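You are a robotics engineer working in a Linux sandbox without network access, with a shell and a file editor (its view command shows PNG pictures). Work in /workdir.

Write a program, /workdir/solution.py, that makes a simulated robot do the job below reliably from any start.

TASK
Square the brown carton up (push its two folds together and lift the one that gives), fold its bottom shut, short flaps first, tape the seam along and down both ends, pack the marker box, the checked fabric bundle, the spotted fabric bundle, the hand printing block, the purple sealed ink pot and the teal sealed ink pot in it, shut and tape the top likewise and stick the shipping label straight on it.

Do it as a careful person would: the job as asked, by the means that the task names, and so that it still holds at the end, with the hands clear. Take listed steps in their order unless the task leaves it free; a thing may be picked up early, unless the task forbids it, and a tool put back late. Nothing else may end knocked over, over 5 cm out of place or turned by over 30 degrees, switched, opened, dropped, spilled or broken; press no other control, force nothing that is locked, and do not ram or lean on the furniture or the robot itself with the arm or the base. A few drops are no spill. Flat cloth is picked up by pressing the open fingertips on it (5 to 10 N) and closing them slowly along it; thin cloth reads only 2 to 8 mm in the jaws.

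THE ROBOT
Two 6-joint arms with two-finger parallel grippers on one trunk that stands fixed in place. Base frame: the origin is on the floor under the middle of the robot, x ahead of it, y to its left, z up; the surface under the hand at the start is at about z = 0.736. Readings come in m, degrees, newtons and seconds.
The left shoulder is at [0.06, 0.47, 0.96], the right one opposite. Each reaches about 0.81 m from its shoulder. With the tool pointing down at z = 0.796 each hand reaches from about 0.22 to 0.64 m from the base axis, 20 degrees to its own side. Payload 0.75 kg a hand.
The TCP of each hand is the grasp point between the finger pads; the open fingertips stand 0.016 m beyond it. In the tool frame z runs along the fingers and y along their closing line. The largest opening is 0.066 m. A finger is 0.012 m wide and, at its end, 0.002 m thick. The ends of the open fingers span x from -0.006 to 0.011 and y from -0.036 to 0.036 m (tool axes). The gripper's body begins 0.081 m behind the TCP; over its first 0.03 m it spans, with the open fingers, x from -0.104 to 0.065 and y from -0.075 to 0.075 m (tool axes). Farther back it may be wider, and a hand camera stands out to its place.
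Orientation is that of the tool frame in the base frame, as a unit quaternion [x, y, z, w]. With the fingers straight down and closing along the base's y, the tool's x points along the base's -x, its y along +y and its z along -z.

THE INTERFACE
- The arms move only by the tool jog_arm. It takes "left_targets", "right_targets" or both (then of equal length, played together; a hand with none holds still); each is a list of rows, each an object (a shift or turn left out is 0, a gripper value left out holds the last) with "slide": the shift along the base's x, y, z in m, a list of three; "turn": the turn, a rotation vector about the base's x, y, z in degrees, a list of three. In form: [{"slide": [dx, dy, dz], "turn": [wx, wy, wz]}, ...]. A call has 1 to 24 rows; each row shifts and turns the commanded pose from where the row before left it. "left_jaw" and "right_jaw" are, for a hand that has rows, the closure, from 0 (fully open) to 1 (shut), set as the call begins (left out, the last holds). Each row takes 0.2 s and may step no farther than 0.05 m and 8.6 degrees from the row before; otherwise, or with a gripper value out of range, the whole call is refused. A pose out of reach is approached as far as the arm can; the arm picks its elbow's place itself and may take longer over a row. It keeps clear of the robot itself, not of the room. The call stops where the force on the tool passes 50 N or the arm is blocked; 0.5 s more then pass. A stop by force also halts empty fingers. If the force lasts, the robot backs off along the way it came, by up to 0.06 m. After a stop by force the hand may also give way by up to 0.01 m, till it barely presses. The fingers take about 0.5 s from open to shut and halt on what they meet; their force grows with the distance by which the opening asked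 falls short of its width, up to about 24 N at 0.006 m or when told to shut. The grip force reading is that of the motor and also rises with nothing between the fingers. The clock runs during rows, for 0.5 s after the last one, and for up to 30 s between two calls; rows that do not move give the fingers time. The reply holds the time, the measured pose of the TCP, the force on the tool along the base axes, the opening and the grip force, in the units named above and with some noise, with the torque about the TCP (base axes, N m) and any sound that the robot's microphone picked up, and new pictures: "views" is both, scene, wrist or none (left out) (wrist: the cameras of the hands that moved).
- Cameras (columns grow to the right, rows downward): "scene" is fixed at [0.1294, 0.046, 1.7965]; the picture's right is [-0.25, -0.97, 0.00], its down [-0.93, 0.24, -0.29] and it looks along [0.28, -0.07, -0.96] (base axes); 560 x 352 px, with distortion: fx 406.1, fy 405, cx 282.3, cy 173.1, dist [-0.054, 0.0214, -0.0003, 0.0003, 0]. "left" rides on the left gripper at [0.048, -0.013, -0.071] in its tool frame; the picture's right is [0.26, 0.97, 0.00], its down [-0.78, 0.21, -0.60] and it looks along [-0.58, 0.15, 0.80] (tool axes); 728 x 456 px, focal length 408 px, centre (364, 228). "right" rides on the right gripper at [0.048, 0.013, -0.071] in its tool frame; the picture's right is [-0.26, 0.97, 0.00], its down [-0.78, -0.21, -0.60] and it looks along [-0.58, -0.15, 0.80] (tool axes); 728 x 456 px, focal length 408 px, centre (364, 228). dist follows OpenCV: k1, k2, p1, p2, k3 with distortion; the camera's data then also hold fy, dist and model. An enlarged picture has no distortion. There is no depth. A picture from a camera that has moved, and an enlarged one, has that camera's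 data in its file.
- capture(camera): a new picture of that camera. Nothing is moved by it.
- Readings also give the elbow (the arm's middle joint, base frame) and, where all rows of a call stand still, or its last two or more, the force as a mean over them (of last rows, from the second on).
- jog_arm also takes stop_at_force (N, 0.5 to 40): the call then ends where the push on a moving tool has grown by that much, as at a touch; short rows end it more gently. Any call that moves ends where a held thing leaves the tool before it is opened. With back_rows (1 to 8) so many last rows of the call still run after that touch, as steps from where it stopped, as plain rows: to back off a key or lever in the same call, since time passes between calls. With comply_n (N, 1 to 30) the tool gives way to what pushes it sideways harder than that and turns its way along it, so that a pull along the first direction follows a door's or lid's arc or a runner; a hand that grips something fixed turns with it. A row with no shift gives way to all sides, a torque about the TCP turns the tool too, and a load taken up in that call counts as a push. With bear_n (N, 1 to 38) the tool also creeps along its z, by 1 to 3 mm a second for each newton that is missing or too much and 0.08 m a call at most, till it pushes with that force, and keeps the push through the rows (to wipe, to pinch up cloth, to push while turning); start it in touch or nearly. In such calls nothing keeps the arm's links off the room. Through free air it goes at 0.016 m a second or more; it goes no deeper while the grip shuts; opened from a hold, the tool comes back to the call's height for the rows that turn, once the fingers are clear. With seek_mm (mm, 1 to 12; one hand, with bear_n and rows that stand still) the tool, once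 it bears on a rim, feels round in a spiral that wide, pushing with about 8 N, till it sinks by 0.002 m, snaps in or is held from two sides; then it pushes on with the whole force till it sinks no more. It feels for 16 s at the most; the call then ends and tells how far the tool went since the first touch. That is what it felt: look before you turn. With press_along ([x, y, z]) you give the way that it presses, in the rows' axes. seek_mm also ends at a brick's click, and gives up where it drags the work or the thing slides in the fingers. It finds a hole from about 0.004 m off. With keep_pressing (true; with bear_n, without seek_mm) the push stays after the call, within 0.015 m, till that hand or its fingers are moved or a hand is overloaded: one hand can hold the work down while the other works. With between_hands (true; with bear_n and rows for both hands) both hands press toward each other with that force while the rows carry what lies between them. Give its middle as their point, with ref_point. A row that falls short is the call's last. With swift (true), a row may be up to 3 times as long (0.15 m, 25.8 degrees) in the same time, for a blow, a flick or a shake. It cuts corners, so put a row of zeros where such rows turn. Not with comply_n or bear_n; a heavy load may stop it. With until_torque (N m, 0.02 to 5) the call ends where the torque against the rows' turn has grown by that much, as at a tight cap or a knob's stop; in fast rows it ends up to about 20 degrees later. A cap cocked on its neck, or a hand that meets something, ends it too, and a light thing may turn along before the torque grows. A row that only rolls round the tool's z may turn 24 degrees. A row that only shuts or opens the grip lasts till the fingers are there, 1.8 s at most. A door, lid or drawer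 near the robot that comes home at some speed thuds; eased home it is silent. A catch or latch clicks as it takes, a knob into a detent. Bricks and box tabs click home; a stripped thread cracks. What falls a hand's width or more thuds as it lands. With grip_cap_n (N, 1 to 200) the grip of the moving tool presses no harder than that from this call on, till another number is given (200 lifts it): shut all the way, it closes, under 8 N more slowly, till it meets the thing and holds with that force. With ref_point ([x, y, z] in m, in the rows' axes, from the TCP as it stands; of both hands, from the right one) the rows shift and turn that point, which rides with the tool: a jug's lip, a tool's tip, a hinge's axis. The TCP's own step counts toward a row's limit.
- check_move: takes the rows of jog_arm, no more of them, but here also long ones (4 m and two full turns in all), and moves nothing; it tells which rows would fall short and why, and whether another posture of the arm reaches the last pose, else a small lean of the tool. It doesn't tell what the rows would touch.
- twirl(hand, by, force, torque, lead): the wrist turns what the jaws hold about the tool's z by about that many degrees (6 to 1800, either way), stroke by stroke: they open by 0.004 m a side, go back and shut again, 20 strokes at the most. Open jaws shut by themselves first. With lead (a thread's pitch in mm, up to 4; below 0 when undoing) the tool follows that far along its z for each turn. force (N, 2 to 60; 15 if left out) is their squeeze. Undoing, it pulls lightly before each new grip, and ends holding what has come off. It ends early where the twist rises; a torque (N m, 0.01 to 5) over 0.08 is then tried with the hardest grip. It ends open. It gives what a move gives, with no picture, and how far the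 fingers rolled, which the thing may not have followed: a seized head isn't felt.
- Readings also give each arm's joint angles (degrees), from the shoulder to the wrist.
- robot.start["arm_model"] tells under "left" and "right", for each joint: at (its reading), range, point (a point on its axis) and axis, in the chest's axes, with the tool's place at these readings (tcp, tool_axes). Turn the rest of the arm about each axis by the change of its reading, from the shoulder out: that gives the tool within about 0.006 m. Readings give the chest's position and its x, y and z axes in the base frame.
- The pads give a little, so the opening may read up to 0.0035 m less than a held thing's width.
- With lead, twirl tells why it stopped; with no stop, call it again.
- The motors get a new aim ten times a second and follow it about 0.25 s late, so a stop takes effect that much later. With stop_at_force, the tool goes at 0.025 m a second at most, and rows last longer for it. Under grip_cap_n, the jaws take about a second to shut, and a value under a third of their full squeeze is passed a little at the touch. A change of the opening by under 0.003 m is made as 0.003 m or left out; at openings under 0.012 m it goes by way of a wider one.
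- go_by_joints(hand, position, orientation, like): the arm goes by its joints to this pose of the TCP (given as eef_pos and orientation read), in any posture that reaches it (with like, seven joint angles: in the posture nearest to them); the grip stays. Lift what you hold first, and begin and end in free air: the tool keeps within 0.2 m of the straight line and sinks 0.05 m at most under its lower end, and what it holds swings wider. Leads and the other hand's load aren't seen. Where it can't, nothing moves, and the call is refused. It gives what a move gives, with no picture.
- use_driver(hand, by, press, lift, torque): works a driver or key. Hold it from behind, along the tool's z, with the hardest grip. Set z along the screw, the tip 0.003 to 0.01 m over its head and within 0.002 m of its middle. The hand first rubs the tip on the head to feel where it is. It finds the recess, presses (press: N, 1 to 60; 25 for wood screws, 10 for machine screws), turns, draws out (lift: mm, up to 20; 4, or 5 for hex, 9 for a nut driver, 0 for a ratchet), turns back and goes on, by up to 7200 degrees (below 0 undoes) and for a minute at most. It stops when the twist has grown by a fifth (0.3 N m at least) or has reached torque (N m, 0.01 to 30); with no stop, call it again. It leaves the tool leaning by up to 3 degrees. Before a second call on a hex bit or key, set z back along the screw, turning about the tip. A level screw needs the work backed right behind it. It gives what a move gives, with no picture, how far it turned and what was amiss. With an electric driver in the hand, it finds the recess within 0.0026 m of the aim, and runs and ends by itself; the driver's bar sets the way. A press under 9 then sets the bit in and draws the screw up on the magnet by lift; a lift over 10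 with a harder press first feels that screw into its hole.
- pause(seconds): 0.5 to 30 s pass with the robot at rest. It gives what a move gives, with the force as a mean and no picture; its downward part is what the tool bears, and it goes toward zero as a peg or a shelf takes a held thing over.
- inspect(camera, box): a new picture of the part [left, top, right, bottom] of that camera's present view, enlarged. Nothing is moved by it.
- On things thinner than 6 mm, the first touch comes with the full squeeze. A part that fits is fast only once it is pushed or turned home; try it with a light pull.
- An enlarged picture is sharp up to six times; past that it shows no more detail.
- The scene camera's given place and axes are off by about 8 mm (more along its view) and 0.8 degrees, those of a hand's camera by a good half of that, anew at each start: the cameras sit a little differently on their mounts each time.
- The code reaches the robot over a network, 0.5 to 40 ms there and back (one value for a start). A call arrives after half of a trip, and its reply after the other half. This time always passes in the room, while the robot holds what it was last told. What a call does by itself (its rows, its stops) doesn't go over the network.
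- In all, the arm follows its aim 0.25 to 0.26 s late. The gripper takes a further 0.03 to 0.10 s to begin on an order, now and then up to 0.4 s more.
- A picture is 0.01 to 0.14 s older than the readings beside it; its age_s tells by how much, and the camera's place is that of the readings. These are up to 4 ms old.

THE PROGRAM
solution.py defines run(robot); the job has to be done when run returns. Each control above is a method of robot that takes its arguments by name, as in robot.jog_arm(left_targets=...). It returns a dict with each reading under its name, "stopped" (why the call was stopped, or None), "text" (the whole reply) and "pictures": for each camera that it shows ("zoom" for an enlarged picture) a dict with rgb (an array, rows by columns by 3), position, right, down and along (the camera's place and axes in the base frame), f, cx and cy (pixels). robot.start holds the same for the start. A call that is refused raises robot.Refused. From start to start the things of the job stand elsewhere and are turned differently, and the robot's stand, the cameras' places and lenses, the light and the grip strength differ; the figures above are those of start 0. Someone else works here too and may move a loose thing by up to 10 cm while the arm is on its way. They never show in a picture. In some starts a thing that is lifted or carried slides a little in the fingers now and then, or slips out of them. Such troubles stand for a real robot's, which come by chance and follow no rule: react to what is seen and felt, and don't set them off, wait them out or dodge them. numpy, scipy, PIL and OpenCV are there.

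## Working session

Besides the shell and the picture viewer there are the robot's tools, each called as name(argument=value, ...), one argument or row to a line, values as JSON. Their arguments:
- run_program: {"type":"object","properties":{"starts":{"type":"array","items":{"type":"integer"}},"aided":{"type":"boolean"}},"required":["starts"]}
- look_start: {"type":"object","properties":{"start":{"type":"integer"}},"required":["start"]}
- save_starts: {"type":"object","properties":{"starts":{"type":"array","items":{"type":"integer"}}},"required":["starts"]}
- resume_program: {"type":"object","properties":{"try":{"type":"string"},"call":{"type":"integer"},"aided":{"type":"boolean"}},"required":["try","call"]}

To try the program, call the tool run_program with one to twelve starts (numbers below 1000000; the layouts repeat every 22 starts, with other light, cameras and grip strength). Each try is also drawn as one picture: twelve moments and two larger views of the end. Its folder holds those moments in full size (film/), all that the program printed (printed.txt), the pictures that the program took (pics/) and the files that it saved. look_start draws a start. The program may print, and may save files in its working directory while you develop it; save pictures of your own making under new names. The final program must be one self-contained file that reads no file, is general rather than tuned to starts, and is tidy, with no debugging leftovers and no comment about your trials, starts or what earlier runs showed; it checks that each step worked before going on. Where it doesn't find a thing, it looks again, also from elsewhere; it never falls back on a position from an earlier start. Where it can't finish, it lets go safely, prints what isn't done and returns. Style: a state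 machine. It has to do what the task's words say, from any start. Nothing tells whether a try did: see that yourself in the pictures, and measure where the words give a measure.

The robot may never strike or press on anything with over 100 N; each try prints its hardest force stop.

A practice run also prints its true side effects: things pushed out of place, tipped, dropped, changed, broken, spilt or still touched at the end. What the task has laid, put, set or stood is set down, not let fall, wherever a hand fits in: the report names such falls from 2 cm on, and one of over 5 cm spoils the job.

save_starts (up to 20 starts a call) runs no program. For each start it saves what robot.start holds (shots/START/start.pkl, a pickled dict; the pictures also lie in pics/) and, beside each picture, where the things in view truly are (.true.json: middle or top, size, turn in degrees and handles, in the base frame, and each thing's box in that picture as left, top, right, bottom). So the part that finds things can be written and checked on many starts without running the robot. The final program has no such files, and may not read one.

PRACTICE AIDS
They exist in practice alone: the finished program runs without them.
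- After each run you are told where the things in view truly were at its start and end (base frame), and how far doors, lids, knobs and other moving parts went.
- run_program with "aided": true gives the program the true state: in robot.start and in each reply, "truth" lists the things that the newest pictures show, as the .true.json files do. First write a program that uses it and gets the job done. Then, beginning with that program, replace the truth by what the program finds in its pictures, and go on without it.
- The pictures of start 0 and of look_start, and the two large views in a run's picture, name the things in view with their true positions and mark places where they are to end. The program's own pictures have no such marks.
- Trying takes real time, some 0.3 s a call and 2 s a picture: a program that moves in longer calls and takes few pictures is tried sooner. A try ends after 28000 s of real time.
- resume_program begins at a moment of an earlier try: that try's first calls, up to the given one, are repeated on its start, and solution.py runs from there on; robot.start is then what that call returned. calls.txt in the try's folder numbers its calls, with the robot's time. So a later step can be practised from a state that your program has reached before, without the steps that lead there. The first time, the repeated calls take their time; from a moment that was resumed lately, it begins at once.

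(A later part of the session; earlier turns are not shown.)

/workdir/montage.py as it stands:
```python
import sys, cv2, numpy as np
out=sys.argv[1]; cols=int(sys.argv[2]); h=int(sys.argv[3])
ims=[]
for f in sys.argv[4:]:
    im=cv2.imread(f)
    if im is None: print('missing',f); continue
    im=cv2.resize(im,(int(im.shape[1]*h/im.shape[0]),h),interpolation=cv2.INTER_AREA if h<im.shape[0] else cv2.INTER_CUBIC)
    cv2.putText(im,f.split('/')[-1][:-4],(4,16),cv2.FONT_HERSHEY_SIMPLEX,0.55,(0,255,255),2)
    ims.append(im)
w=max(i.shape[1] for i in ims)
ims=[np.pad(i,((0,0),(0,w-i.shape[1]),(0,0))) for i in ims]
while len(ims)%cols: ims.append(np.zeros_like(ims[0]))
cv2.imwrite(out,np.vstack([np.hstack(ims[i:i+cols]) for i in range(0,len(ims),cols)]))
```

```bash
cd /workdir; sed -n 1,330p src/60_job.py
```

```text
# ----------------------------------------------------------------- the job

def raised(side, q, height):
    """The posture with the wrist that much higher and its joints unchanged."""
    return np.r_[posture(side, tool_pose(side, q).moved(height * UP))[:3], q[3:]]


class Job:
    """A state machine: each state is a method that does one step, checks it and returns the next state."""

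    def __init__(self, robot):
        self.rig = Rig(robot)
        self.left, self.right = self.rig.arms
        self.goods, self.gun, self.label = goods(), tape_gun(), shipping_label()
        self.table = TABLE
        self.edge = self.carton = self.crease_site = self.first_site = self.sites = None
        self.gun_in_hand = self.gun_rest = None
        self.crease_strength = 1.25
        self.tries = Counter()

    def run(self):
        state = self.get_ready
        while state:
            state = self.step(state)

    def step(self, state):
        try:
            return state()
        except Trouble as trouble:
            print(f"{state.__name__}: {trouble}")
            return None

    # ---- looking

    def park(self, *arms):
        for arm in arms:
            arm.relax()
        self.rig.swing({arm: PARKED for arm in arms})

    def views_of_table(self, arm, near):
        """One view after another: from above, then from a free hand in other postures."""
        if near:
            yield self.rig.overlook(near.p, 0.2)
        for y in (0.35, 0, 0.6, -0.35):
            yield self.rig.overlook(vec(0.48, y * arm.side, self.table), 0.26)
        for q in SURVEY[[13, 4, 12, 6]]:
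            self.rig.swing({arm: q})
            view = self.rig.look(arm)
            self.park(arm)
            yield view

    def find(self, thing, arm, height=0.0):
        for view in self.views_of_table(arm, thing.pose):
            pose = thing.search(view, arm.table + height)
            if pose:
                middle = pose.at(*(thing.low + thing.high) / 2)
                close = self.rig.overlook(middle, 0.07 + norm(thing.high - thing.low) / 2)
                thing.pose = thing.refine([view, close], pose)
                return
        raise Trouble(f"the {thing.name} is not to be seen")

    def confirm(self, thing, arm):
        """Make sure, from a hand about to take a thing, that it still lies where it was seen."""
        view = self.rig.look(arm)
        pose = thing.refine([view], thing.pose)
        if share(view, thing.colours, outline(view, thing.at(pose))) < 0.2 or norm(pose.p - thing.pose.p) > 0.012:
            raise Trouble(f"the {thing.name} has been moved")

    def check_carton(self, view, pieces):
        region = outline(view, pieces)
        bare = cv2.erode(np.uint8(view.painted("table")), np.ones((7, 7), np.uint8))
        if share(view, CARD, region) < 0.3 or bare[region > 0].mean() > 0.03:
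            raise Trouble("the carton is not as it should be")

    def see_flat_carton(self):
        view = self.rig.overlook(vec(0.45, 0, self.table), 0.4)
        spots = blobs(view, ("card",), self.table, 0.35)
        if not len(spots):
            raise Trouble("the carton is not to be seen")
        x, y, yaw = fit([view], ("card",), lambda *place: flat_carton(*place, self.table), (*spots[0, :2], 0), (0.03, 0.03, 12))
        self.carton = Carton(lying(x, y, self.table, yaw, 2), 2, False)
        self.check_carton(view, self.carton.pieces())
        return view

    def see_lying_carton(self, middle, yaw, corner):
        def carton(x, y, yaw, corner):
            return Carton(lying(x, y, self.table, yaw, max(corner, 2)), max(corner, 2), False)

        view = self.rig.overlook(middle, 0.28)
        self.carton = carton(*fit([view], CARD, lambda *numbers: carton(*numbers).pieces(),
                                  (*middle[:2], yaw, corner), (0.02, 0.02, 6, 8)))
        self.check_carton(view, self.carton.pieces())

    def see_carton(self, folds=(0, 0, 0, 0), sheared=False):
        """Find the standing carton near where it was."""
        def carton(x, y, yaw, corner=90):
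            return Carton(placed(x, y, self.table, yaw), corner, self.carton.upright)

        view, count = self.rig.overlook(self.carton.middle, 0.23), 3 + sheared
        if sheared:
            self.carton = max(map(self.carton.sheared, range(15, 100, 5)),
                              key=lambda option: np.vdot(view.evidence(CARD), outline(view, option.pieces(folds))))
        guess, steps = (*self.carton.pose.p[:2], self.carton.pose.yaw, self.carton.corner), (0.012, 0.012, 5, 6)
        self.carton = carton(*fit([view], CARD, lambda *numbers: carton(*numbers).pieces(folds), guess[:count], steps[:count]))
        self.check_carton(view, self.carton.pieces(folds))
        return view

    # ---- getting ready

    def get_ready(self):
        rig = self.rig
        for arm in rig.arms:
            rig.go_by_joints(arm, PARKED)
        hand_views = calibrate(rig)
        view = self.see_flat_carton()
        guess = (*self.carton.middle[:2], bearing(-self.carton.pose.R[:, 2]), TABLE)
        self.table = fit([view] + hand_views[6:12] + hand_views[20:26], ("card",), flat_carton, guess, (0.004, 0.004, 1, 0.006))[3] + 0.002
        self.left.table = self.right.table = self.table
        self.edge = table_edge(view, self.table)
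        return self.take_stock

    def take_stock(self):
        """Find all things, and choose where the carton is to stand."""
        for thing in self.goods:
            self.find(thing, self.left)
        self.find(self.gun, self.right, GUN_HEIGHT)
        self.find(self.label, self.right, LABEL_HEIGHT)
        edge = self.edge.at(0, -self.edge.p[1] - 0.08, 0)[0]
        ahead = np.clip(edge + 0.12, 0.41, 0.45) - shoulder(-1)[0]
        self.sites = []
        for reach in (0.548, 0.575):
            aside = min(math.sqrt(reach ** 2 - ahead ** 2), 0.43)
            self.sites.append(placed(*(shoulder(-1)[:2] + (ahead, aside)), self.table, atan2(aside, ahead)))

        def room(y):
            crease = vec(0.45, y, self.table + BOARD)
            folds = crease + np.array(list(itertools.product(np.linspace(-0.14, 0.14, 15), (-2 * HALF_WIDE, 2 * HALF_LONG), [0])))
            return min(self.room(folds), self.room_at_folds(crease, 0), 0.03) - 0.01 * abs(y + 0.05)

        self.crease_site = vec(0.45, max(np.arange(-0.15, 0.03, 0.005), key=room), BOARD)
        self.first_site = placed(np.clip(edge + 0.1, 0.385, 0.42), min(self.crease_site[1], -0.045), self.table, -4)
        return self.line_up

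    def room(self, points, but=None):
        """How far some points keep from the loose things on the table."""
        return clearance(points, [piece for thing in (*self.goods, self.gun) if thing is not but for piece in thing.at(thing.pose)])

    def room_at_folds(self, crease, yaw):
        return self.room(np.vstack([pose.points(hand_points(WIDE)) for pose in straddle(crease, yaw, 2, 0.008)]))

    # ---- opening the carton

    def feel_table(self, poses):
        """Lower the outer fingertips onto the table and note its height for each hand."""
        for depth in np.arange(0.003, 0.02, 0.0025):
            self.rig.move({arm: pose.moved(-depth * UP) for arm, pose in poses.items()}, speed=0.02)
            for arm in poses:
                arm.table = arm.pose.at(*arm.push_point)[2]
            poses = {arm: pose for arm, pose in poses.items() if arm.lag()[2] > -0.004}
            if not poses:
                break
        felt = [arm.table for arm in self.rig.arms]
        if poses or np.abs(np.subtract(felt, self.table)).max() > 0.0075:
            self.left.table = self.right.table = self.table
            raise Trouble("the fingers did not come down on the table")
        self.table = np.mean(felt)

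    def at_folds(self, crease, yaw, corner=2, gap=0.0):
        return {arm: pose.moved(arm.table * UP) for arm, pose in zip(self.rig.arms, straddle(crease, yaw, corner, gap))}

    def squeeze(self, stations, force, speed=0.06):
        """Push the folds together while the hands go through stations (crease, yaw, corner); gives their distance."""
        arms, poses = self.rig.arms, [self.at_folds(*station) for station in stations]
        for arm in arms:
            arm.push = -arm.side * force * heading(stations[-1][1] + 90)
        self.rig.move({arm: [pose[arm] for pose in poses] for arm in arms}, speed=speed)
        return norm(np.subtract(*(arm.pose.at(*arm.push_point) for arm in arms)))

    def line_up(self):
        """Take the flat carton between the hands, where they have room, and slide it straight before the robot."""
        rig, arms, site = self.rig, self.rig.arms, self.crease_site
        self.see_flat_carton()
        yaw = bearing(-self.carton.pose.R[:, 2])
        crease = level(self.carton.middle) - (HALF_LONG - HALF_WIDE) * heading(yaw + 90) + BOARD * UP

        def room(along):
            places = (crease + along * heading(yaw), yaw), (site + along * X, 0)
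            return min(0.012, *(self.room_at_folds(p + self.table * UP, turn) for p, turn in places)) - 0.02 * abs(along)

        along = max(np.arange(-0.1, 0.041, 0.01), key=room)
        crease, end = crease + along * heading(yaw), site + along * X
        for arm in arms:
            arm.push_point = TIP + arm.side * WIDE / 2 * Y
        over = self.at_folds(crease + 0.1 * UP, yaw, gap=0.008)
        rig.swing({arm: posture(arm.side, pose) for arm, pose in over.items()}, jaws=dict.fromkeys(arms, WIDE))
        rig.settle(*arms, within=0.002)
        rig.move(self.at_folds(crease + 0.01 * UP, yaw, gap=0.008), speed=0.06)
        rig.settle(*arms)
        self.feel_table({arm: pose.moved((arm.table - pose.at(*arm.push_point)[2]) * UP) for arm, pose in over.items()})
        rig.move(self.at_folds(crease + 0.001 * UP, yaw, gap=0.008), speed=0.02)
        rig.move(self.at_folds(crease, yaw), speed=0.02)
        self.squeeze([(crease, yaw)], 4)
        span = self.squeeze([(crease + (end - crease) * done, yaw * (1 - done)) for done in np.linspace(0.2, 1, 5)], 4, 0.03)
        print("along", along, "span", span)
        if abs(span - 2 * (HALF_LONG + HALF_WIDE)) > 0.009:
            raise Trouble("the carton is not between the hands")
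        for arm in arms:
            arm.relax()
        for place in (end, site):
            rig.move(self.at_folds(place, 0, gap=0.005), speed=0.04)
        return self.square_up

    def square_up(self):
        """Push the two folds together, lift them until the carton is past square, and lay it down again."""
        rig, arms = self.rig, self.rig.arms

        def squeeze(corners, force):
            return self.squeeze([(self.crease_site, 0, corner) for corner in corners], force)

        rig.settle(*arms)
        flat, extra = [squeeze([2], force) for force in (0, 6, 13)][-1], 0
        for corner, force in ((2, 19), (5, 19), (7, 19), (10, 19), (14, 16), (18, 13), (22, 10)):
            yielded = 0.05 * math.radians(corner) ** 2
            while flat - (span := squeeze([corner], force + extra)) < 0.6 * yielded - 0.0008 and corner > 10:
                extra += 3
                if extra > 9:
                    raise Trouble("the folds do not give")
            print(corner, extra, round((flat - span) * 1000, 1), end="; ")
        for corner, force in ((30, 8), (38, 6), (45, 5)):
            squeeze([corner], force + extra / 2)
        squeeze([55, 65, 75], 5)
        span = squeeze(range(75, 121, 9), 5.5)
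        print("span", span)
        squeeze(range(120, 44, -15), 4)
        for arm in arms:
            arm.relax()
        rig.move({arm: [arm.goal.moved(vec(0, 0.03 * arm.side, 0)), arm.goal.moved(vec(0, 0.07 * arm.side, 0.025))] for arm in arms}, speed=0.05)
        rig.move({arm: arm.goal.moved(0.13 * UP) for arm in arms})
        self.park(*arms)
        self.see_lying_carton(self.crease_site + vec(0, 0.05, self.table + 0.05), 0, 33)
        return self.stand_up

    def stand_up(self):
        """Take the tube by its upper bottom flap and stand it on its top."""
        rig, right = self.rig, self.right
        tube = self.carton.sheared(90).pose
        pinch = tube.then(back_pinch(-28))
        pinch = pinch.moved((tube.p[2] + HALF_WIDE + BOARD / 2 - pinch.p[2]) * UP)
        before = pinch.moved(-0.055 * pinch.R[:, 2])
        rig.swing({right: posture(-1, before.moved(0.1 * UP), -1)}, jaws={right: 0.056})
        rig.move({right: before})
        rig.move({right: pinch}, speed=0.08)
        rig.grip({right: SHUT})
        self.check_pinch(right)
        rig.move({right: tube.then(back_pinch(-18))}, speed=0.05)
        site = placed(*self.first_site.p[:2], right.table, self.first_site.yaw)
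        rig.cross(right, standing_track(right.goal_q, tube, site))
        rig.settle(right)
        rig.move({right: [site.then(back_pinch(-7)), site.moved(site.R @ vec(0.006, 0, -0.004)).then(back_pinch(-3))]}, speed=0.03)
        self.check_pinch(right)
        self.carton = Carton(site, 90, False)
        self.see_carton(sheared=True)
        return self.push_square

    @staticmethod
    def check_pinch(arm):
        if not 0.0012 < arm.opening < 0.008:
            raise Trouble(f"the {arm.name} hand does not hold the flap")

    # ---- folding the flaps

    def bend(self, stroke, folds, brace=None, creased=False):
        """Fold a flap with the force that its crease takes, while the other hand braces the carton against it."""
        arm = stroke.arm
        for fold in folds:
            outward, force = stroke.flap.outward(fold), stroke.force(fold) * (0.65 if creased else self.crease_strength)
            arm.push_point, arm.push = TIP + stroke.aside * Y, -force * outward
            goals, ways = {arm: stroke.pose(fold)}, {arm: -outward}
            if brace:
                brace.push_point, brace.push = brace.goal.local(stroke.point(fold)), force * level(outward)
                goals[brace], ways[brace] = brace.goal, level(outward)
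            self.rig.move(goals, speed=0.04)
            if not creased:
                lack = sum(hand.lag() @ way for hand, way in ways.items()) / sum((hand.give(way) for hand, way in ways.items()), 0.001)
                self.crease_strength = np.clip(self.crease_strength + 0.6 * lack / stroke.force(max(fold, 20)), 0.7, 1.7)
        if brace:
            brace.relax()

    def push_square(self):
        """Push the standing tube past square, so that it springs back less."""
        rig, left, right = self.rig, self.left, self.right
        square = self.carton.sheared(90)
        flap, post = square.flaps[LEFT], square.pose.at(HALF_WIDE, HALF_LONG, 0)
        pose = Stroke(left, flap, 0.04, 0.02, pitched(flap.inward, STRADDLE)).pose(0)
        lever = pose.at(*TIP) - post
        sweep = [pose.moved(rot(UP, corner - 90) @ lever - lever) for corner in (15, 40, 65, 90, 112, 90, 65, 50)]
        rig.swing({left: posture(1, sweep[0].moved(0.07 * UP), -1)}, jaws={left: SHUT})
        right.relax()
        rig.move({left: sweep, right: [right.goal] * len(sweep)}, speed=0.06)
        self.see_carton(sheared=True)
        if self.carton.corner < 58:
            raise Trouble("the carton does not stay open")
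        return self.fold_left

    def fold_left(self):
        """Shut the left flap with one finger, the jaws astride the back flap, and then pinch that flap."""
        rig, left, right = self.rig, self.left, self.right
        self.carton = self.carton.sheared(90)
        flap = self.carton.flaps[LEFT]
        stroke = Stroke(left, flap, 0.05, HALF_WIDE + BOARD / 2 - 0.017, pitched(flap.inward, STRADDLE), -0.017)
        rig.move({left: stroke.pose(0, 0.022)}, jaws={left: 0.034}, speed=0.08)
        rig.settle(left)
        self.bend(stroke, (0, 15, 30, 45, 60, 75, 89), right)
        left.relax(-5 * UP)
        rig.hold(left, right)
        rig.grip({left: SHUT})
        self.check_pinch(left)
        rig.grip({right: 0.046})
        rig.move({right: [right.goal.moved(self.carton.pose.R @ shift) for shift in (vec(0, -0.035, 0.06), vec(-0.03, -0.1, 0.07))]}, speed=0.08)
        self.park(right)
        self.see_carton((80, 0, 0, 0), sheared=True)
        return self.fold_right

    def fold_right(self):
        """Shut the right flap, and lever the back flap over both short ones so that it holds them down."""
        rig, left, right, axes = self.rig, self.left, self.right, self.carton.pose.R
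        stroke = Stroke(right, self.carton.flaps[RIGHT], 0.06, 0.02, axes @ pitched(Y, 64))
        rig.swing({right: posture(-1, stroke.pose(0, 0.02).moved(0.07 * UP))}, jaws={right: SHUT})
```

```bash
cd /workdir; sed -n 330,530p src/60_job.py
```

```text
        rig.swing({right: posture(-1, stroke.pose(0, 0.02).moved(0.07 * UP))}, jaws={right: SHUT})
        rig.move({right: [stroke.pose(0, 0.02), stroke.pose(0, 0.003)]}, speed=0.08)
        self.bend(stroke, (15, 30, 45, 60, 75, 88), left)
        back = self.carton.flaps[BACK]
        left.push_point, left.push, pinch = left.goal.local(back.hinge), -6 * UP, left.goal
        for fold, torque in ((20, 0.5), (LEVERED, 0.6)):
            left.twist = torque * back.axis
            rig.move({left: pinch.swung(back.hinge, back.axis, fold)}, speed=0.04)
        self.check_pinch(left)
        right.relax()
        rig.move({right: [right.goal.moved(axes @ shift) for shift in (vec(0, -0.02, 0.025), vec(-0.01, -0.08, 0.04), vec(-0.01, -0.08, 0.11))]}, speed=0.08)
        return self.carry_over

    def carry_over(self):
        """Carry the carton by its long flaps to where the tape gun can get round it."""
        rig, left, right = self.rig, self.left, self.right
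        self.see_carton((88, 88, LEVERED, 0))
        site, pinch = self.sites[self.carton.upright], self.carton.pinch(-1)
        rig.move({right: pinch.moved(0.06 * UP)}, jaws={right: 0.036})
        rig.move({right: pinch}, speed=0.06)
        rig.grip({right: SHUT})
        self.check_pinch(right)
        start = self.carton.pose
        site = site.moved((start.p[2] - site.p[2]) * UP)
        way = [start.toward(site, done).moved(0.008 * UP) for done in np.linspace(0, 1, 7)] + [site]
        left.relax()
        rig.move({arm: [pose.then(start.inverse().then(arm.goal)) for pose in way] for arm in rig.arms}, speed=0.05)
        left.relax(-6 * UP)
        rig.hold(left)
        self.check_pinch(left)
        rig.grip({right: 0.036})
        rig.move({right: [right.goal.moved(0.055 * UP), right.goal.moved(site.R @ vec(-0.04, 0, 0.055))]}, speed=0.08)
        self.carton = self.carton._replace(pose=site)
        self.see_carton((88, 88, LEVERED, 0))
        return self.fold_front

    def fold_front(self):
        rig, left, right = self.rig, self.left, self.right
        stroke = Stroke(right, self.carton.flaps[FRONT], 0.062, -0.04, self.carton.pose.R @ pitched(heading(35), 50))
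        rig.move({right: [stroke.pose(0, 0.03).moved(0.03 * UP), stroke.pose(0, 0.02), stroke.pose(0, 0.002)]}, speed=0.1, jaws={right: SHUT})
        self.bend(stroke, range(15, 91, 15), left)
        right.relax(-18 * UP)
        rig.hold(left, right, rows=2)
        return self.fold_back

    def fold_back(self):
        """Let the back flap go, shut it from outside and hold both long flaps down with the left hand."""
        rig, left, right = self.rig, self.left, self.right
        back = self.carton.flaps[BACK]
        rig.move({left: left.goal.swung(back.hinge, back.axis, 22 - LEVERED)}, speed=0.05)
        rig.grip({left: 0.036})
        rig.move({left: [left.goal.moved(self.carton.pose.R @ vec(-0.012, 0.075, height)) for height in (0.04, 0.07)]}, speed=0.08)
        self.see_carton((90, 90, 21, 90))
        axes = self.carton.pose.R
        stroke = Stroke(left, self.carton.flaps[BACK], 0.066, -0.05, axes @ pitched(-Y, 35), 0.019)
        rig.swing({left: posture(1, stroke.pose(15, 0.01).moved(axes @ vec(0, 0.16, 0.06)))}, speed=0.1)
        rig.move({left: [stroke.pose(15, 0.01).moved(axes @ vec(0, 0.05, 0.05)), stroke.pose(15, 0.01)]}, speed=0.08)
        self.bend(stroke, (30, 45), creased=True)
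        self.bend(stroke, (60, 75, 90))
        left.push_point = TIP
        left.relax(-15 * UP)
        right.relax()
        rig.hold(left, right, rows=2)
        rig.move({right: right.goal.moved(axes @ vec(-0.03, -0.05, 0.08))})
        self.park(right)
        self.see_carton((90,) * 4)
        return self.take_gun

    # ---- taping

    def take_gun(self):
        rig, right = self.rig, self.right
        self.find(self.gun, right, GUN_HEIGHT)
        grip = self.gun.pose.then(GUN_GRIP)

        def merit(option):
            turn, bend = option
            postures = [posture(-1, grip.swung(grip.p, UP, turn).moved(height * UP), bend) for height in (0, 0.05)]
            return min(6, *(min(ease(q), 110 - abs(q[3] - 30)) for q in postures)) - 0.3 * abs(turn)

        turn, bend = max(itertools.product(range(-12, 13, 2), (1, -1)), key=merit)
        grip = grip.swung(grip.p, UP, turn)
        over = posture(-1, grip.moved(0.05 * UP), bend)
        rig.swing({right: raised(-1, over, 0.15)}, jaws={right: 0.045})
        rig.swing({right: over})
        rig.settle(right)
        rig.look(right)
        rig.move({right: grip}, speed=0.05)
        rig.grip({right: SHUT})
        self.check_gun()
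        rig.look(right)
        self.gun_rest = over
        self.gun_in_hand = GUN_GRIP.inverse().then(Pose(vec(-0.004, 0, -0.008), np.eye(3)))
        rig.move({right: grip.moved(0.05 * UP)}, speed=0.05)
        rig.swing({right: raised(-1, over, 0.2)}, speed=0.12)
        rig.look(right)
        rig.swing({right: posture(-1, self.gun_hand(-0.17, 0.02, 0))}, speed=0.1)
        rig.settle(right)
        self.check_gun()
        rig.look(right), rig.look(self.left), rig.overlook(right.pose.p, 0.2)
        return self.tape_near_end

    def check_gun(self):
        if abs(self.right.opening - HANDLE) > 0.004:
            raise Trouble("the tape gun is not held by its handle")

    def gun_hand(self, y, z, lean):
        return self.carton.lid.then(gun_taping(y, z, lean)).then(self.gun_in_hand.inverse())

    def move_gun(self, *stations, push=(0, 0, 0), speed=0.05):
        self.right.push_point, self.right.push = self.gun_in_hand.p, self.carton.pose.R @ vec(*push)
        self.rig.move({self.right: [self.gun_hand(*station) for station in stations]}, speed=speed)

    def lay_tape(self, stations, toward):
        """Roll from station to station, pressing harder where no tape is heard to run off."""
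        for station in stations:
            for force in (5, 7):
                self.move_gun(station, push=force * toward, speed=0.04)
                if self.rig.heard("rip"):
                    break
            print(force * self.rig.heard("rip"), end=" ")
        print()

    def tape_near_end(self):
        wall = -HALF_LONG - BOARD - ROLLER
        self.move_gun((wall - 0.016, 0, -5), (wall - 0.008, -0.05, -5))
        self.rig.settle(self.right)
        self.lay_tape([(wall, z, -5) for z in (-0.05, -0.03, -0.012)], Y)
        self.move_gun((wall - 0.002, 0.018, -5), (-0.108, 0.018, -5))
        return self.tape_seam

    def tape_seam(self):
        """Tape half of the seam, which then holds the flaps, and the rest with the left hand out of the way."""
        rig, left, lid = self.rig, self.left, self.carton.lid
        self.lay_tape([(y, ROLLER, -7) for y in np.linspace(-0.108, 0.01, 7)], -UP)
        steady = lid.then(touching(vec(0.066, 0.088, 0), UP, pitched(heading(-150), 42)))
        left.relax()
        rig.move({left: left.goal.moved(0.01 * UP)}, speed=0.03)
        rig.move({left: [left.goal.moved(lid.R @ vec(0.01, 0.05, 0.04)), steady.moved(0.015 * UP)]}, jaws={left: SHUT})
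        rig.move({left: steady}, speed=0.04)
        left.push = -16 * UP
        rig.hold(left)
        self.move_gun((0.01, 0.04, -7))
        self.flip_wrist(self.gun_hand(0.01, 0.04, 14))
        self.move_gun((0.02, 0.016, 14))
        self.lay_tape([(y, ROLLER, 14) for y in np.linspace(0.03, 0.11, 5)], -UP)
        return self.tape_far_end

    def flip_wrist(self, goal):
        """Bend the right wrist the other way while the roller stays put; its joints cannot roll the whole seam."""
        right, roller = self.right, self.gun_in_hand.p
        start, end = right.goal_q, posture(-1, goal, -1)
        roll = (start[3] + start[5] + end[3] + end[5]) / 2
        wrists = np.vstack([np.linspace(start[3:], (start[3], 7, roll - start[3]), 9),
                            np.linspace((end[3], -7, roll - end[3]), end[3:], 9)])
        track = [np.r_[optimize.least_squares(lambda q: tool_pose(-1, np.r_[q, wrist]).at(*roller) - goal.at(*roller),
                                              start[:3]).x, wrist] for wrist in wrists]
        self.rig.play({right: track[:9]})
        self.rig.go_by_joints(right, track[9])
        self.rig.play({right: track[9:]})
        self.rig.settle(right)
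        self.flip = track

    def tape_far_end(self):
        wall = HALF_LONG + BOARD + ROLLER
        self.move_gun((0.11, 0.02, 14), (wall + 0.004, 0.02, 25), (wall + 0.004, 0, 52))
        self.rig.settle(self.right)
        self.lay_tape([(wall, z, 55) for z in (-0.011, -0.03, -0.05)], -Y)
        self.move_gun((wall, -0.045, 40), push=-2 * Y)
        print("cut", self.rig.heard("snap"))
        self.move_gun((wall + 0.015, -0.05, 30), (wall + 0.015, 0.03, 25))
        self.move_gun((0.08, 0.1, 14), speed=0.1)
        return self.put_gun_back

    def put_gun_back(self):
        rig, left, right = self.rig, self.left, self.right
        left.relax()
        rig.move({left: [left.goal.moved(0.01 * UP), left.goal.moved(self.carton.pose.R @ vec(0, 0.05, 0.08))]}, speed=0.08)
        over = self.gun_rest
        rig.swing({right: raised(-1, over, 0.2), left: PARKED}, speed=0.12)
        rig.swing({right: over}, speed=0.12)
        rig.settle(right)
        rig.move({right: right.goal.moved(-0.05 * UP)}, speed=0.04)
        rig.grip({right: 0.045})
        rig.move({right: right.goal.moved(0.05 * UP)}, speed=0.08)
        rig.swing({right: raised(-1, over, 0.15)})
        self.park(right)
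        self.see_carton((90,) * 4)
        return None


def run(robot):
    Job(robot).run()
```

```bash
cd /workdir; cat src/40_sight.py src/45_things.py; cat dev/jobhooks.py dev/mk.sh dev/last.sh dev/fine.py dev/tr.py dev/cv.py
```

```text
# ------------------------------------------------------------------- sight
# A thing is a list of convex pieces and a set of colours. It is found by moving its outline about until that
# covers as much of its colours, and as little of the table, as it can.

TABLE = 0.736


def brick(low, high):
    return np.array(list(itertools.product(*zip(low, high))), float)


def drum(x, y, radius, low, high):
    return np.array([vec(x, y, z) + radius * heading(a) for a in range(0, 360, 15) for z in (low, high)])


def outline(view, pieces):
    mask = np.zeros(view.rgb.shape[:2], np.uint8)
    for piece in pieces:
        corners = np.int32(np.clip(view.project(piece), -4000, 4000) * 16)
        cv2.fillConvexPoly(mask, cv2.convexHull(corners), 1, shift=4)
    return mask


def fit(views, colours, shape, guess, steps, stiffness=0.0):
    """The numbers, near a guess, for which `shape` gives the pieces that fit the views best."""
    evidence = [view.evidence(colours) for view in views]
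    guess, steps = vec(*guess), vec(*steps)

    def misfit(change):
        pieces = shape(*(guess + change * steps))
        covered = sum(float(np.vdot(e, outline(view, pieces))) for view, e in zip(views, evidence))
        return stiffness * change @ change - covered

    change = np.zeros(len(guess))
    for size in (1, -0.6, 0.25):
        simplex = np.vstack([change, change + size * np.eye(len(guess))])
        change = optimize.minimize(misfit, change, method="Nelder-Mead",
                                   options={"initial_simplex": simplex, "xatol": 0.02, "fatol": 5}).x
    return guess + change * steps


def share(view, colours, region):
    """How much of a region of a view shows these colours."""
    return float(view.painted(*colours)[region > 0].sum() / max(np.count_nonzero(region), 1))


def blobs(view, colours, height, size, count=8):
    """The places at a height where patches of these colours and of about this size show, the clearest first."""
    cell = size / 12
    grid = np.stack(np.meshgrid(np.arange(0.1, 0.95, cell), np.arange(-0.85, 0.85, cell), [height]), -1)[:, :, 0]
    columns, rows = np.float32(view.project(grid)).transpose(2, 0, 1)
    plan = cv2.remap(np.float32(view.painted(*colours)), columns, rows, cv2.INTER_LINEAR)
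    patch = cv2.GaussianBlur(plan, (0, 0), 3.5) - cv2.GaussianBlur(plan, (0, 0), 8)
    peaks = (patch == cv2.dilate(patch, np.ones((9, 9)))) & (patch > 0.08)
    return grid[peaks][np.argsort(-patch[peaks])[:count]]


def table_tint(views):
    """How the table's top looks to a camera: it is the least red of the large things there."""
    grid = np.array([(x, y, TABLE) for x in np.arange(0.36, 0.8, 0.01) for y in np.arange(-0.65, 0.5, 0.01)])
    samples = []
    for view in views:
        pixels = view.project(grid)
        columns, rows = np.int32(pixels[view.shows(pixels)]).T
        samples.append(view.shades[rows, columns])
    samples = np.vstack(samples)
    samples = samples[samples[:, 2] > np.percentile(samples[:, 2], 75) - 0.6]
    tint = np.median(samples[samples[:, 0] < np.percentile(samples[:, 0], 35)], axis=0)
    for _ in range(5):
        tint = np.median(samples[np.linalg.norm(samples[:, :2] - tint[:2], axis=1) < 0.06], axis=0)
    return tint


def table_edge(view, height):
    """The near edge of the table, as a pose on it whose x points across the table."""
    grid = np.stack(np.meshgrid(np.arange(0.1, 0.55, 0.003), np.arange(-0.55, 0.55, 0.01), [0]), -1)[:, :, 0]
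    top, options = np.float32(view.painted("table") * np.exp(2 * view.shades[..., 2])), []
    for yaw in np.arange(-20, 20, 0.5):
        columns, rows = np.float32(view.project(placed(0, 0, height, yaw).points(grid))).transpose(2, 0, 1)
        profile = cv2.remap(top, columns, rows, cv2.INTER_LINEAR).mean(0)
        rise = np.convolve(profile, [1, 1, 1, 1, 0, -1, -1, -1, -1], "valid")
        options.append((rise.max(), grid[0, rise.argmax() + 4, 0], yaw))
    _, distance, yaw = max(options)
    return Pose(distance * heading(yaw) + height * UP, rot(UP, yaw))


class Thing:
    """A loose thing. Its pieces are given about its foot, with x along it; `pose` is where it was last seen."""

    def __init__(self, name, colours, pieces, patch, period, patch_at=(0, 0)):
        self.name, self.colours, self.pieces = name, colours, pieces
        self.patch, self.patch_at, self.period = patch, vec(*patch_at, 0), period
        self.low, self.high = np.vstack(pieces).min(0), np.vstack(pieces).max(0)
        self.pose = None

    def at(self, pose):
        return [pose.points(piece) for piece in self.pieces]

    def likeness(self, view, pose):
        """Near 1 where the outline is full of the thing's colours, and neither they nor paper lie round it."""
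        inside = outline(view, self.at(pose))
        wide = [np.vstack([piece + 0.018 * heading(a) for a in range(0, 360, 60)]) for piece in self.at(pose)]
        own = share(view, self.colours, inside)
        return min(2 * own, 0.8 + 0.2 * own) - 1.5 * share(view, (*self.colours, "white"), outline(view, wide) > inside)

    def refine(self, views, pose):
        x, y, yaw = fit(views, self.colours, lambda x, y, yaw: self.at(placed(x, y, pose.p[2], yaw)),
                        (*pose.p[:2], pose.yaw), (0.008, 0.008, 10))
        return placed(x, y, pose.p[2], wrap(yaw, self.period))

    def search(self, view, height, near=None):
        """The pose, with its origin at a height, where the view shows the thing, or None."""
        options = []
        for spot in blobs(view, self.colours, height + self.high[2], self.patch):
            if near is None or norm(level(spot - near)) < 0.3:
                turns = [placed(*spot[:2], height, yaw) for yaw in range(0, self.period, 15)]
                turns = [pose.moved(-pose.R @ self.patch_at) for pose in turns]
                pose = max(turns, key=lambda pose: share(view, self.colours, outline(view, self.at(pose))))
                options.append(self.refine([view], pose))
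        best = max(options, key=lambda pose: self.likeness(view, pose), default=None)
        return best if best and self.likeness(view, best) > 0.4 else None


def goods():
    return [
        Thing("marker box", ("blue",), [brick((-0.055, -0.0225, 0), (0.055, 0.0225, 0.02))], 0.07, 180),
        Thing("checked fabric bundle", ("pink",), [brick((-0.049, -0.02, 0.005), (0.049, 0.02, 0.028))], 0.08, 180),
        Thing("spotted fabric bundle", ("green",), [brick((-0.049, -0.02, 0.005), (0.049, 0.02, 0.028))], 0.08, 180),
        Thing("hand printing block", ("card",), [brick((-0.024, -0.024, 0.003), (0.024, 0.024, 0.02)), drum(0, 0, 0.011, 0.02, 0.043)], 0.05, 90),
        Thing("purple ink pot", ("purple",), [drum(0, 0, 0.022, 0.03, 0.041)], 0.045, 15),
        Thing("teal ink pot", ("teal",), [drum(0, 0, 0.022, 0.03, 0.041)], 0.045, 15)]


def tape_gun():
    return Thing("tape gun", ("red", "tape"), [drum(-0.1045, 0.059, 0.054, -0.024, 0.024),
                                               brick((-0.294, 0.023, -0.012), (-0.165, 0.045, 0.012))], 0.11, 360, (-0.1045, 0.059))


def shipping_label():
    return Thing("shipping label", ("white",), [brick((-0.057, -0.038, 0), (0.057, 0.038, 0))], 0.09, 180)


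# The gun's frame has its origin in the roller, x from the handle toward the roller and z along the roller's axle.
ROLLER, GUN_HEIGHT, HANDLE, LABEL_HEIGHT = 0.012, 0.029, 0.022, 0.075
GUN_GRIP = tip_at(vec(-0.17, 0.034, -0.023), pitched(X, 39))


def gun_taping(y, z, lean):
    """The gun's pose in the frame of the carton's lid, with its roller on the seam's plane."""
    forward, aside = -UP * cos(lean) - Y * sin(lean), -Y * cos(lean) + UP * sin(lean)
    return Pose(vec(0, y, z), np.column_stack([forward, aside, np.cross(forward, aside)]))


import pickle, glob, traceback
np.set_printoptions(precision=4,suppress=True,linewidth=200)
LOG=[]; RESUME=None; STOP=None; SNAPS=(); BASE=[0]
import builtins
def print(*a,**k):
    with open('dev.txt','a') as f: builtins.print(*a,file=f,**k)
def N(): return BASE[0]+len(LOG)
_call=Rig.call
def _logged(self,control,**kw):
    try: r=_call(self,control,**kw)
    except Trouble:
        LOG.append(dict(n=N()+1,name=control,kw=kw,r={},pics={})); raise
    LOG.append(dict(n=N()+1,name=control,kw=kw,goal={a.name:a.goal_q for a in self.arms},q={a.name:a.q for a in self.arms},push={a.name:a.push for a in self.arms},
        r={k:v for k,v in r.items() if k!='pictures'},pics={k:{a:b for a,b in v.items() if a!='rgb'} for k,v in (r.get('pictures') or {}).items()}))
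    if r.get('stopped'): print(N(),'STOPPED',r['stopped'][:100])
    for line in r.get('text','').split('\n'):
        if ('heard' in line and 'rip' not in line and 'snap' not in line) or 'short' in line: print(N(),'NOTE',line[:170])
    return r
Rig.call=_logged
VIEWS={}
_view=Rig.view_of
def _viewed(self,picture,arm=None):
    v=_view(self,picture,arm)
    if picture is not self.scene_picture and v.tint is not None:
        VIEWS[N()]=dict(pic={k:x for k,x in picture.items() if k!='rgb'},png=cv2.imencode('.png',v.rgb)[1],pose=tuple(v.pose),tint=v.tint,cam=arm.name if arm else 'zoom')
    return v
Rig.view_of=_viewed
def truths():
    for e in LOG[::-1]:
        if e['r'].get('truth'): return e['r']['truth']
    return []
def truth(name):
    for e in LOG[::-1]:
        for t in e['r'].get('truth') or []:
            if t['name']==name: return t
def wall():
    w=[x['now'] if 'back' not in x['name'] else 180-x['now'] for x in truths() if x['name'].endswith('wall')]; return w[0] if w else None
def flapstate(): return ' '.join(f"{x['name'].split()[2][0]}{x['name'].split()[3][0]}{x['now']:.0f}" for x in truths() if 'flap' in x['name'] and abs(x['now'])>2.5)
def cstat(job,tag=''):
    t=truth('brown carton'); c=job.carton
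    if not t: return
    mine=c.pose.at(*(-HALF_WIDE*heading(c.corner-90)-X*BOARD/2+UP*(c.rim-WALL/2)))
    print(f"   {N()} {tag} seen {c.pose.p[:2].round(3)} {bearing(c.pose.R[:,1])-90:.0f} th {c.corner:.0f}/{wall() and round(wall())} err {np.round((mine-t['centre'])*1000)} {wrap(bearing(c.pose.R[:,1])-t['yaw'],180):.1f} t{t['tilt']} {flapstate()}")
def show(job,tag,*arms):
    for a in arms or job.rig.arms:
        print(f'   {N()} {tag} {a.name[0]}',a.q.round(),'e',np.round((a.pose.p-a.goal.p)*1000,1),'F',np.round(job.rig.reply[a.name+'_ft_force']),'op',round(a.opening*1000,1))
def snap(job,name,centre=None,radius=0.24):
    v=job.rig.overlook(np.asarray(job.carton.middle if centre is None else centre,float),radius); cv2.imwrite(f's{N():03d}_{name}.png',v.rgb[:,:,::-1]); return v
def wsnap(job,name,arm):
    v=job.rig.look(arm); cv2.imwrite(f's{N():03d}_{name}.png',v.rgb[:,:,::-1]); return v
class _P(pickle.Pickler):
    def persistent_id(s,o):
        if o is ROBOT: return 'ROBOT'
        if isinstance(o,type) and globals().get(o.__name__) is o and o is not Counter: return o.__name__
class _U(pickle.Unpickler):
    def persistent_load(s,n): return globals()[n]
class DevJob(Job):
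    def step(self,state):
        name=state.__name__; self.count=getattr(self,'count',Counter()); key=f'{name}{self.count[name] or ""}'
        with open(f'state_{key}.pkl','wb') as f: _P(f).dump((N(),name,self.__dict__))
        self.count[name]+=1
        print(f'== {N()} {key} t={self.rig.reply["clock"]:.0f} k={self.crease_strength:.2f}')
        if key==STOP: return None
        after=super().step(state)
        if SNAPS=='all' or name in SNAPS or after is None:
            if self.carton: snap(self,key); print('      ',flapstate())
        return after
    def see_carton(self,*a,**k):
        try: return super().see_carton(*a,**k)
        finally: cstat(self)
    def see_lying_carton(self,*a,**k):
        try: return super().see_lying_carton(*a,**k)
        finally: cstat(self)
    def see_flat_carton(self,*a,**k):
        try: return super().see_flat_carton(*a,**k)
        finally: cstat(self)
    def check_carton(self,view,pieces):
        region=outline(view,pieces); print(f'      card {share(view,CARD,region):.2f} table {share(view,("table",),region):.3f}',end=''); super().check_carton(view,pieces)
    def feel_table(self,poses):
        t=self.table; super().feel_table(poses); print(f"   table seen {t:.4f} felt {self.left.table:.4f} {self.right.table:.4f} edge {self.edge.p[0]:.3f} {self.edge.yaw:.0f}")
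def run(robot):
    global ROBOT
    ROBOT=robot
    try:
        if RESUME:
            job=DevJob.__new__(DevJob)
            BASE[0],name,d=_U(open(f'/workdir/runs/{RESUME[0]}/state_{RESUME[1]}.pkl','rb')).load(); job.__dict__.update(d)
            if 'patch' in globals(): patch(job)
            state=getattr(job,RESUME[2] if len(RESUME)>2 else name)
            while state: state=job.step(state)
        else: job=DevJob(robot); job.run()
        with open('state_end.pkl','wb') as f: _P(f).dump((N(),'end',job.__dict__))
        print('end',N())
    except Exception: print(traceback.format_exc()[-900:])
    finally: pickle.dump(LOG,open('log.pkl','wb')); pickle.dump(VIEWS,open('views.pkl','wb'))
#!/bin/bash
# mk.sh 'python config lines' [extra files]
cd /workdir/dev; c="$1"; shift; (cat ../src/*.py jobhooks.py "$@"; echo; echo "$c") > ../solution.py; python3 -m py_compile ../solution.py
#!/bin/bash
cd /workdir; n=$(ls runs | sort | tail -1 | cut -d_ -f1); for d in runs/${n}_*; do echo "--- $d"; grep -v '^ *$' $d/dev.txt | sed 's/  */ /g' | tail -${1:-1000}; done

FINE_ROWS=4
_drive=Rig.drive
def _fine(self,arms,control,**kw):
    Rig.MAX_ROWS=FINE_ROWS
    try: _drive(self,arms,control,**kw)
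    finally:
        keep=self.reply
        v=self.overlook(FINE_AT,0.28); cv2.imwrite(f'f{N():03d}.png',v.rgb[:,:,::-1]); self.reply=keep
        t=truth('brown carton')
        print(f"     {N()} th {wall() and round(wall())} c {np.round(t['centre'],3)} yaw {t['yaw']} tilt {t['tilt']} z {t['foot_top_z']} {flapstate()}",*[np.round(keep[a.name+'_ft_force']) for a in arms])
Rig.drive=_fine
FINE_AT=vec(0.44,-0.05,0.85)
exec(open('/workdir/dev/lib.py').read())
class U(pickle.Unpickler):
    def persistent_load(s,n): return globals().get(n)
def state(run,st,key):
    n,name,d=U(open(f'{rundir(run,st)}/state_{key}.pkl','rb')).load(); j=Job.__new__(Job); j.__dict__.update(d); j.n=n; return j
def trace(run,st,key,count,hands='lr',skip=0,frame=None):
    j=state(run,st,key); S=frame or j.carton.pose; L=[e for e in getlog(run,st) if j.n+skip<e['n']<=j.n+skip+count]
    for e in L:
        if 'q' not in e or e['name'] in('inspect','capture'): continue
        s=f"{e['n']}"
        for n,side in (('left',1),('right',-1)):
            if n[0] not in hands: continue
            P,G=tool_pose(side,e['q'][n]),tool_pose(side,e['goal'][n]); i=lambda v:' '.join(str(int(round(x))) for x in v)
            s+=f" | {n[0]} tip {i(S.local(P.at(*TIP))*1000)} e {i((P.at(*TIP)-G.at(*TIP))@S.R*1000)} rot {i(turn_of(P.R@G.R.T)@S.R)} push {i(e['push'][n]@S.R)} F {i(-np.array(e['r'][n+'_ft_force'])@S.R)} op {e['r'][n+'_opening']*1000:.1f}"
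        print(s,e['r'].get('heard') or '')
if __name__=='__main__' and len(sys.argv)>1:
    a=sys.argv; trace(int(a[1]),int(a[2]),a[3],int(a[4]),*(a[5:6] or ['lr']),*map(int,a[6:7]))
exec(open('/workdir/dev/tr.py').read().replace("__name__=='__main__'","False"))
def hand_parts(op,skip=0.0):
    P={}
    for s in (1,-1):
        pts=[]
        for d in (skip,0.06,0.065,0.09):
            w,t=np.interp(d,[0,0.065],[0.006,0.027]),np.interp(d,[0,0.06],[0.002,0.027])
            pts+=[(0.0025*(1-d/0.09)+x,s*(op/2+y),d) for x in (-w,w) for y in (0,t)]
        P['f+' if s>0 else 'f-']=pts
    P['rail']=brick((-0.018,-0.075,0.09),(0.018,0.075,0.114)); P['cam']=brick((0.03,-0.026,0.086),(0.064,0.026,0.108))
    P['block']=[(x,y,d) for x,d in ((-0.106,0.112),(-0.115,0.133),(-0.075,0.152),(-0.03,0.125),(-0.03,0.15)) for y in (-0.024,0.024)]
    P['wrist']=brick((-0.038,-0.032,0.114),(0.03,0.032,0.24))
    return {k:np.array(v,float)*vec(1,1,-1)+TIP*UP for k,v in P.items()}
_c=np.array([heading(a) for a in range(0,360,3)]); _r=np.random.default_rng(0).normal(size=(500,3))
DIRS=np.vstack([_c,_c[:,[2,0,1]],_c[:,[1,2,0]],_r/np.linalg.norm(_r,axis=1)[:,None]])
def cgap(A,B,R=np.eye(3)):
    U=DIRS@R.T; return ((A@U.T).min(0)-(B@U.T).max(0)).max()
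def carton_parts(c,folds):
    P={}
    for n,f,a in zip('LRBF',c.flaps,folds):
        ax=lambda a:np.column_stack([f.axis,f.outward(a),np.cross(f.axis,f.outward(a))])
        if a is not None: P[n]=(f.sheet(a,FLAP),ax(a))
        P[n+'w']=(f.sheet(0,-c.pose.local(f.hinge)[2]),ax(0))
    return P
def worst(pose,op,parts,skip=0.02,ignore=()):
    H={k:pose.points(v) for k,v in hand_parts(op,skip).items()}; best=(9,'')
    for n,(B,R) in parts.items():
        U=DIRS@R.T; m=(B@U.T).max(0)
        for k,A in H.items():
            if k+n in ignore or k[0]+n in ignore: continue
            g=((A@U.T).min(0)-m).max()
            if g<best[0]: best=(g,k+n)
    return best
def w(*a,**k): g,n=worst(*a,**k); return f'{g*1000:.0f}{n}'
```

```bash
cd /workdir; dev/last.sh 22 | cut -c1-200; ls runs/075_start3/*.png; cat dev/sheet.sh; cat dev/lib.py | head -40; cat dev/ed.py
```

```text
--- runs/075_start17
== 0 get_ready t=0 k=1.25
 card 0.97 table 0.011 42 seen [ 0.565 -0.11 ] 7 th 2/None err [-1. -2. 2.] 0.7 t0 
== 43 take_stock t=66 k=1.25
== 60 line_up t=66 k=1.25
 card 0.97 table 0.009 61 seen [ 0.566 -0.111] 6 th 2/None err [ 0. -2. -1.] 0.4 t0 
 table seen 0.7330 felt 0.7323 0.7328 edge 0.281 -6
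along -0.020000000000000046 span 0.4081666858418199
== 76 square_up t=94 k=1.25
2 0 0.1; 5 0 0.5; 7 0 0.5; 10 0 1.6; 14 0 3.0; 18 0 4.9; 22 0 7.8; span 0.20060099622584637
 card 0.97 table 0.012 97 seen [ 0.581 -0.07 ] 3 th 37/None err [-0. -3. -2.] -0.3 t0 
== 98 stand_up t=124 k=1.25
 card 0.89 table 0.032 113 seen [ 0.411 -0.1 ] -5 th 59/60 err [ 10. 2. -12.] -2.1 t94 
== 114 push_square t=148 k=1.25
 card 0.88 table 0.030 120 seen [ 0.407 -0.108] -4 th 66/67 err [ 9. 0. -13.] -1.1 t94 
== 121 fold_left t=163 k=1.25
 card 0.80 table 0.168 135 seen [ 0.409 -0.113] -5 th 67/65 err [-0. -2. -2.] -0.7 t91 bb-5 lb26 fb-10
fold_left: the carton is not as it should be
 bb-5 lb26 fb-10
end 136
--- runs/075_start3
== 0 get_ready t=0 k=1.25
 card 0.95 table 0.010 42 seen [ 0.574 -0.051] -12 th 2/None err [ 3. -1. -4.] -0.3 t0 
== 43 take_stock t=66 k=1.25
== 60 line_up t=66 k=1.25
 card 0.95 table 0.011 61 seen [ 0.572 -0.051] -12 th 2/None err [ 1. -1. -1.] -0.5 t0 
 table seen 0.7397 felt 0.7394 0.7418 edge 0.276 4
along -5.551115123125783e-17 span 0.40759475427124264
== 77 square_up t=95 k=1.25
2 0 0.2; 5 0 0.2; 7 0 0.7; 10 0 1.5; 14 0 3.0; 18 0 5.6; 22 0 8.3; span 0.20588421710032906
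 card 0.94 table 0.017 98 seen [0.586 0.031] 0 th 36/None err [ 2. -1. 0.] -0.7 t0 
== 99 stand_up t=124 k=1.25
 card 0.88 table 0.021 114 seen [ 0.402 -0.013] -3 th 63/64 err [ 3. -0. -3.] -1.0 t91 
== 115 push_square t=149 k=1.25
 card 0.87 table 0.028 121 seen [ 0.4 -0.018] -2 th 65/66 err [ 3. -1. -3.] -0.0 t91 
== 122 fold_left t=164 k=1.25
 card 0.91 table 0.030 136 seen [ 0.39 -0.046] -2 th 87/88 err [ 3. 2. -1.] -0.7 t90 bb-3 lb95
 bb-3 lb95
== 137 fold_right t=182 k=1.16
fold_right: the left hand does not hold the flap
 rb92 lb105 bb25
end 148
runs/075_start3/film.png
runs/075_start3/s043_get_ready.png
runs/075_start3/s060_take_stock.png
runs/075_start3/s077_line_up.png
runs/075_start3/s099_square_up.png
runs/075_start3/s115_stand_up.png
runs/075_start3/s122_push_square.png
runs/075_start3/s137_fold_left.png
runs/075_start3/s148_fold_right.png
#!/bin/bash
# sheet.sh cols height [run] [glob]
cd /workdir; d=${3:-$(ls -dt runs/* | head -1)}; rm -f tmp/m.png; python3 montage.py tmp/m.png ${1:-3} ${2:-330} $d/${4:-s*}.png 2>/dev/null
import glob as _g
exec(''.join(open(f).read() for f in sorted(_g.glob('/workdir/src/*.py'))))
import json,pickle,glob,os,sys,time
np.set_printoptions(precision=4,suppress=True,linewidth=200)
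def rundir(n,start=None): return glob.glob(f'/workdir/runs/{int(n):03d}_start{"*" if start is None else start}')[0]
def getlog(n,start=None): return pickle.load(open(rundir(n,start)+'/log.pkl','rb'))
def out(im,name='m'): cv2.imwrite(f'/workdir/tmp/{name}.png',np.ascontiguousarray(im[:,:,::-1]))
def loadpic(f):
    f=f[:-4] if f.endswith('.png') else f
    p=json.load(open(f+'.json'))
    p={k:(np.array(v) if isinstance(v,list) else v) for k,v in p.items()}
    p['rgb']=cv2.imread(f+'.png')[:,:,::-1].copy()
    return p
def tile(ims,cols):
    h=max(i.shape[0] for i in ims);w=max(i.shape[1] for i in ims)
    ims=[np.pad(i,((0,h-i.shape[0]),(0,w-i.shape[1]),(0,0))) for i in ims]
    while len(ims)%cols: ims.append(np.zeros_like(ims[0]))
    return np.vstack([np.hstack(ims[i:i+cols]) for i in range(0,len(ims),cols)])
def getview(n,start,call):
    V=pickle.load(open(rundir(n,start)+'/views.pkl','rb')); d=V[call if call>=0 else sorted(V)[call]]
    return View(dict(d['pic'],rgb=cv2.imdecode(d['png'],1)),Pose(*d['pose']),d['tint'])
COL=dict(table=(0,90,0),grey=(90,90,90),card=(200,140,60),tape=(255,200,0),red=(255,0,0),blue=(0,0,255),teal=(0,200,200),purple=(160,0,255),pink=(255,120,200),green=(0,255,0),lilac=(200,180,255),white=(255,255,255))
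def classes(v):
    im=np.zeros_like(v.rgb)
    for k,c in COL.items(): im[v.colours[k]]=c
    return im
def drawn(v,pieces,col=(0,255,255),im=None):
    im=v.rgb.copy() if im is None else im
    cv2.drawContours(im,cv2.findContours(outline(v,pieces),1,2)[0],-1,col,1); return im
def sub(p,a,b,count=1):
    p='/workdir/'+p if '/' in p else [f for f in __import__('glob').glob('/workdir/src/*.py') if p in f][0]
    s=open(p).read(); assert a in s,('missing',a[:70]); assert count!=1 or s.count(a)==1,('many',a[:70]); open(p,'w').write(s.replace(a,b))
def span(p,a,b,new):
    p='/workdir/'+p if '/' in p else [f for f in __import__('glob').glob('/workdir/src/*.py') if p in f][0]
    s=open(p).read(); i=s.index(a); j=s.index(b,i) if b else len(s); open(p,'w').write(s[:i]+new+s[j:])
```

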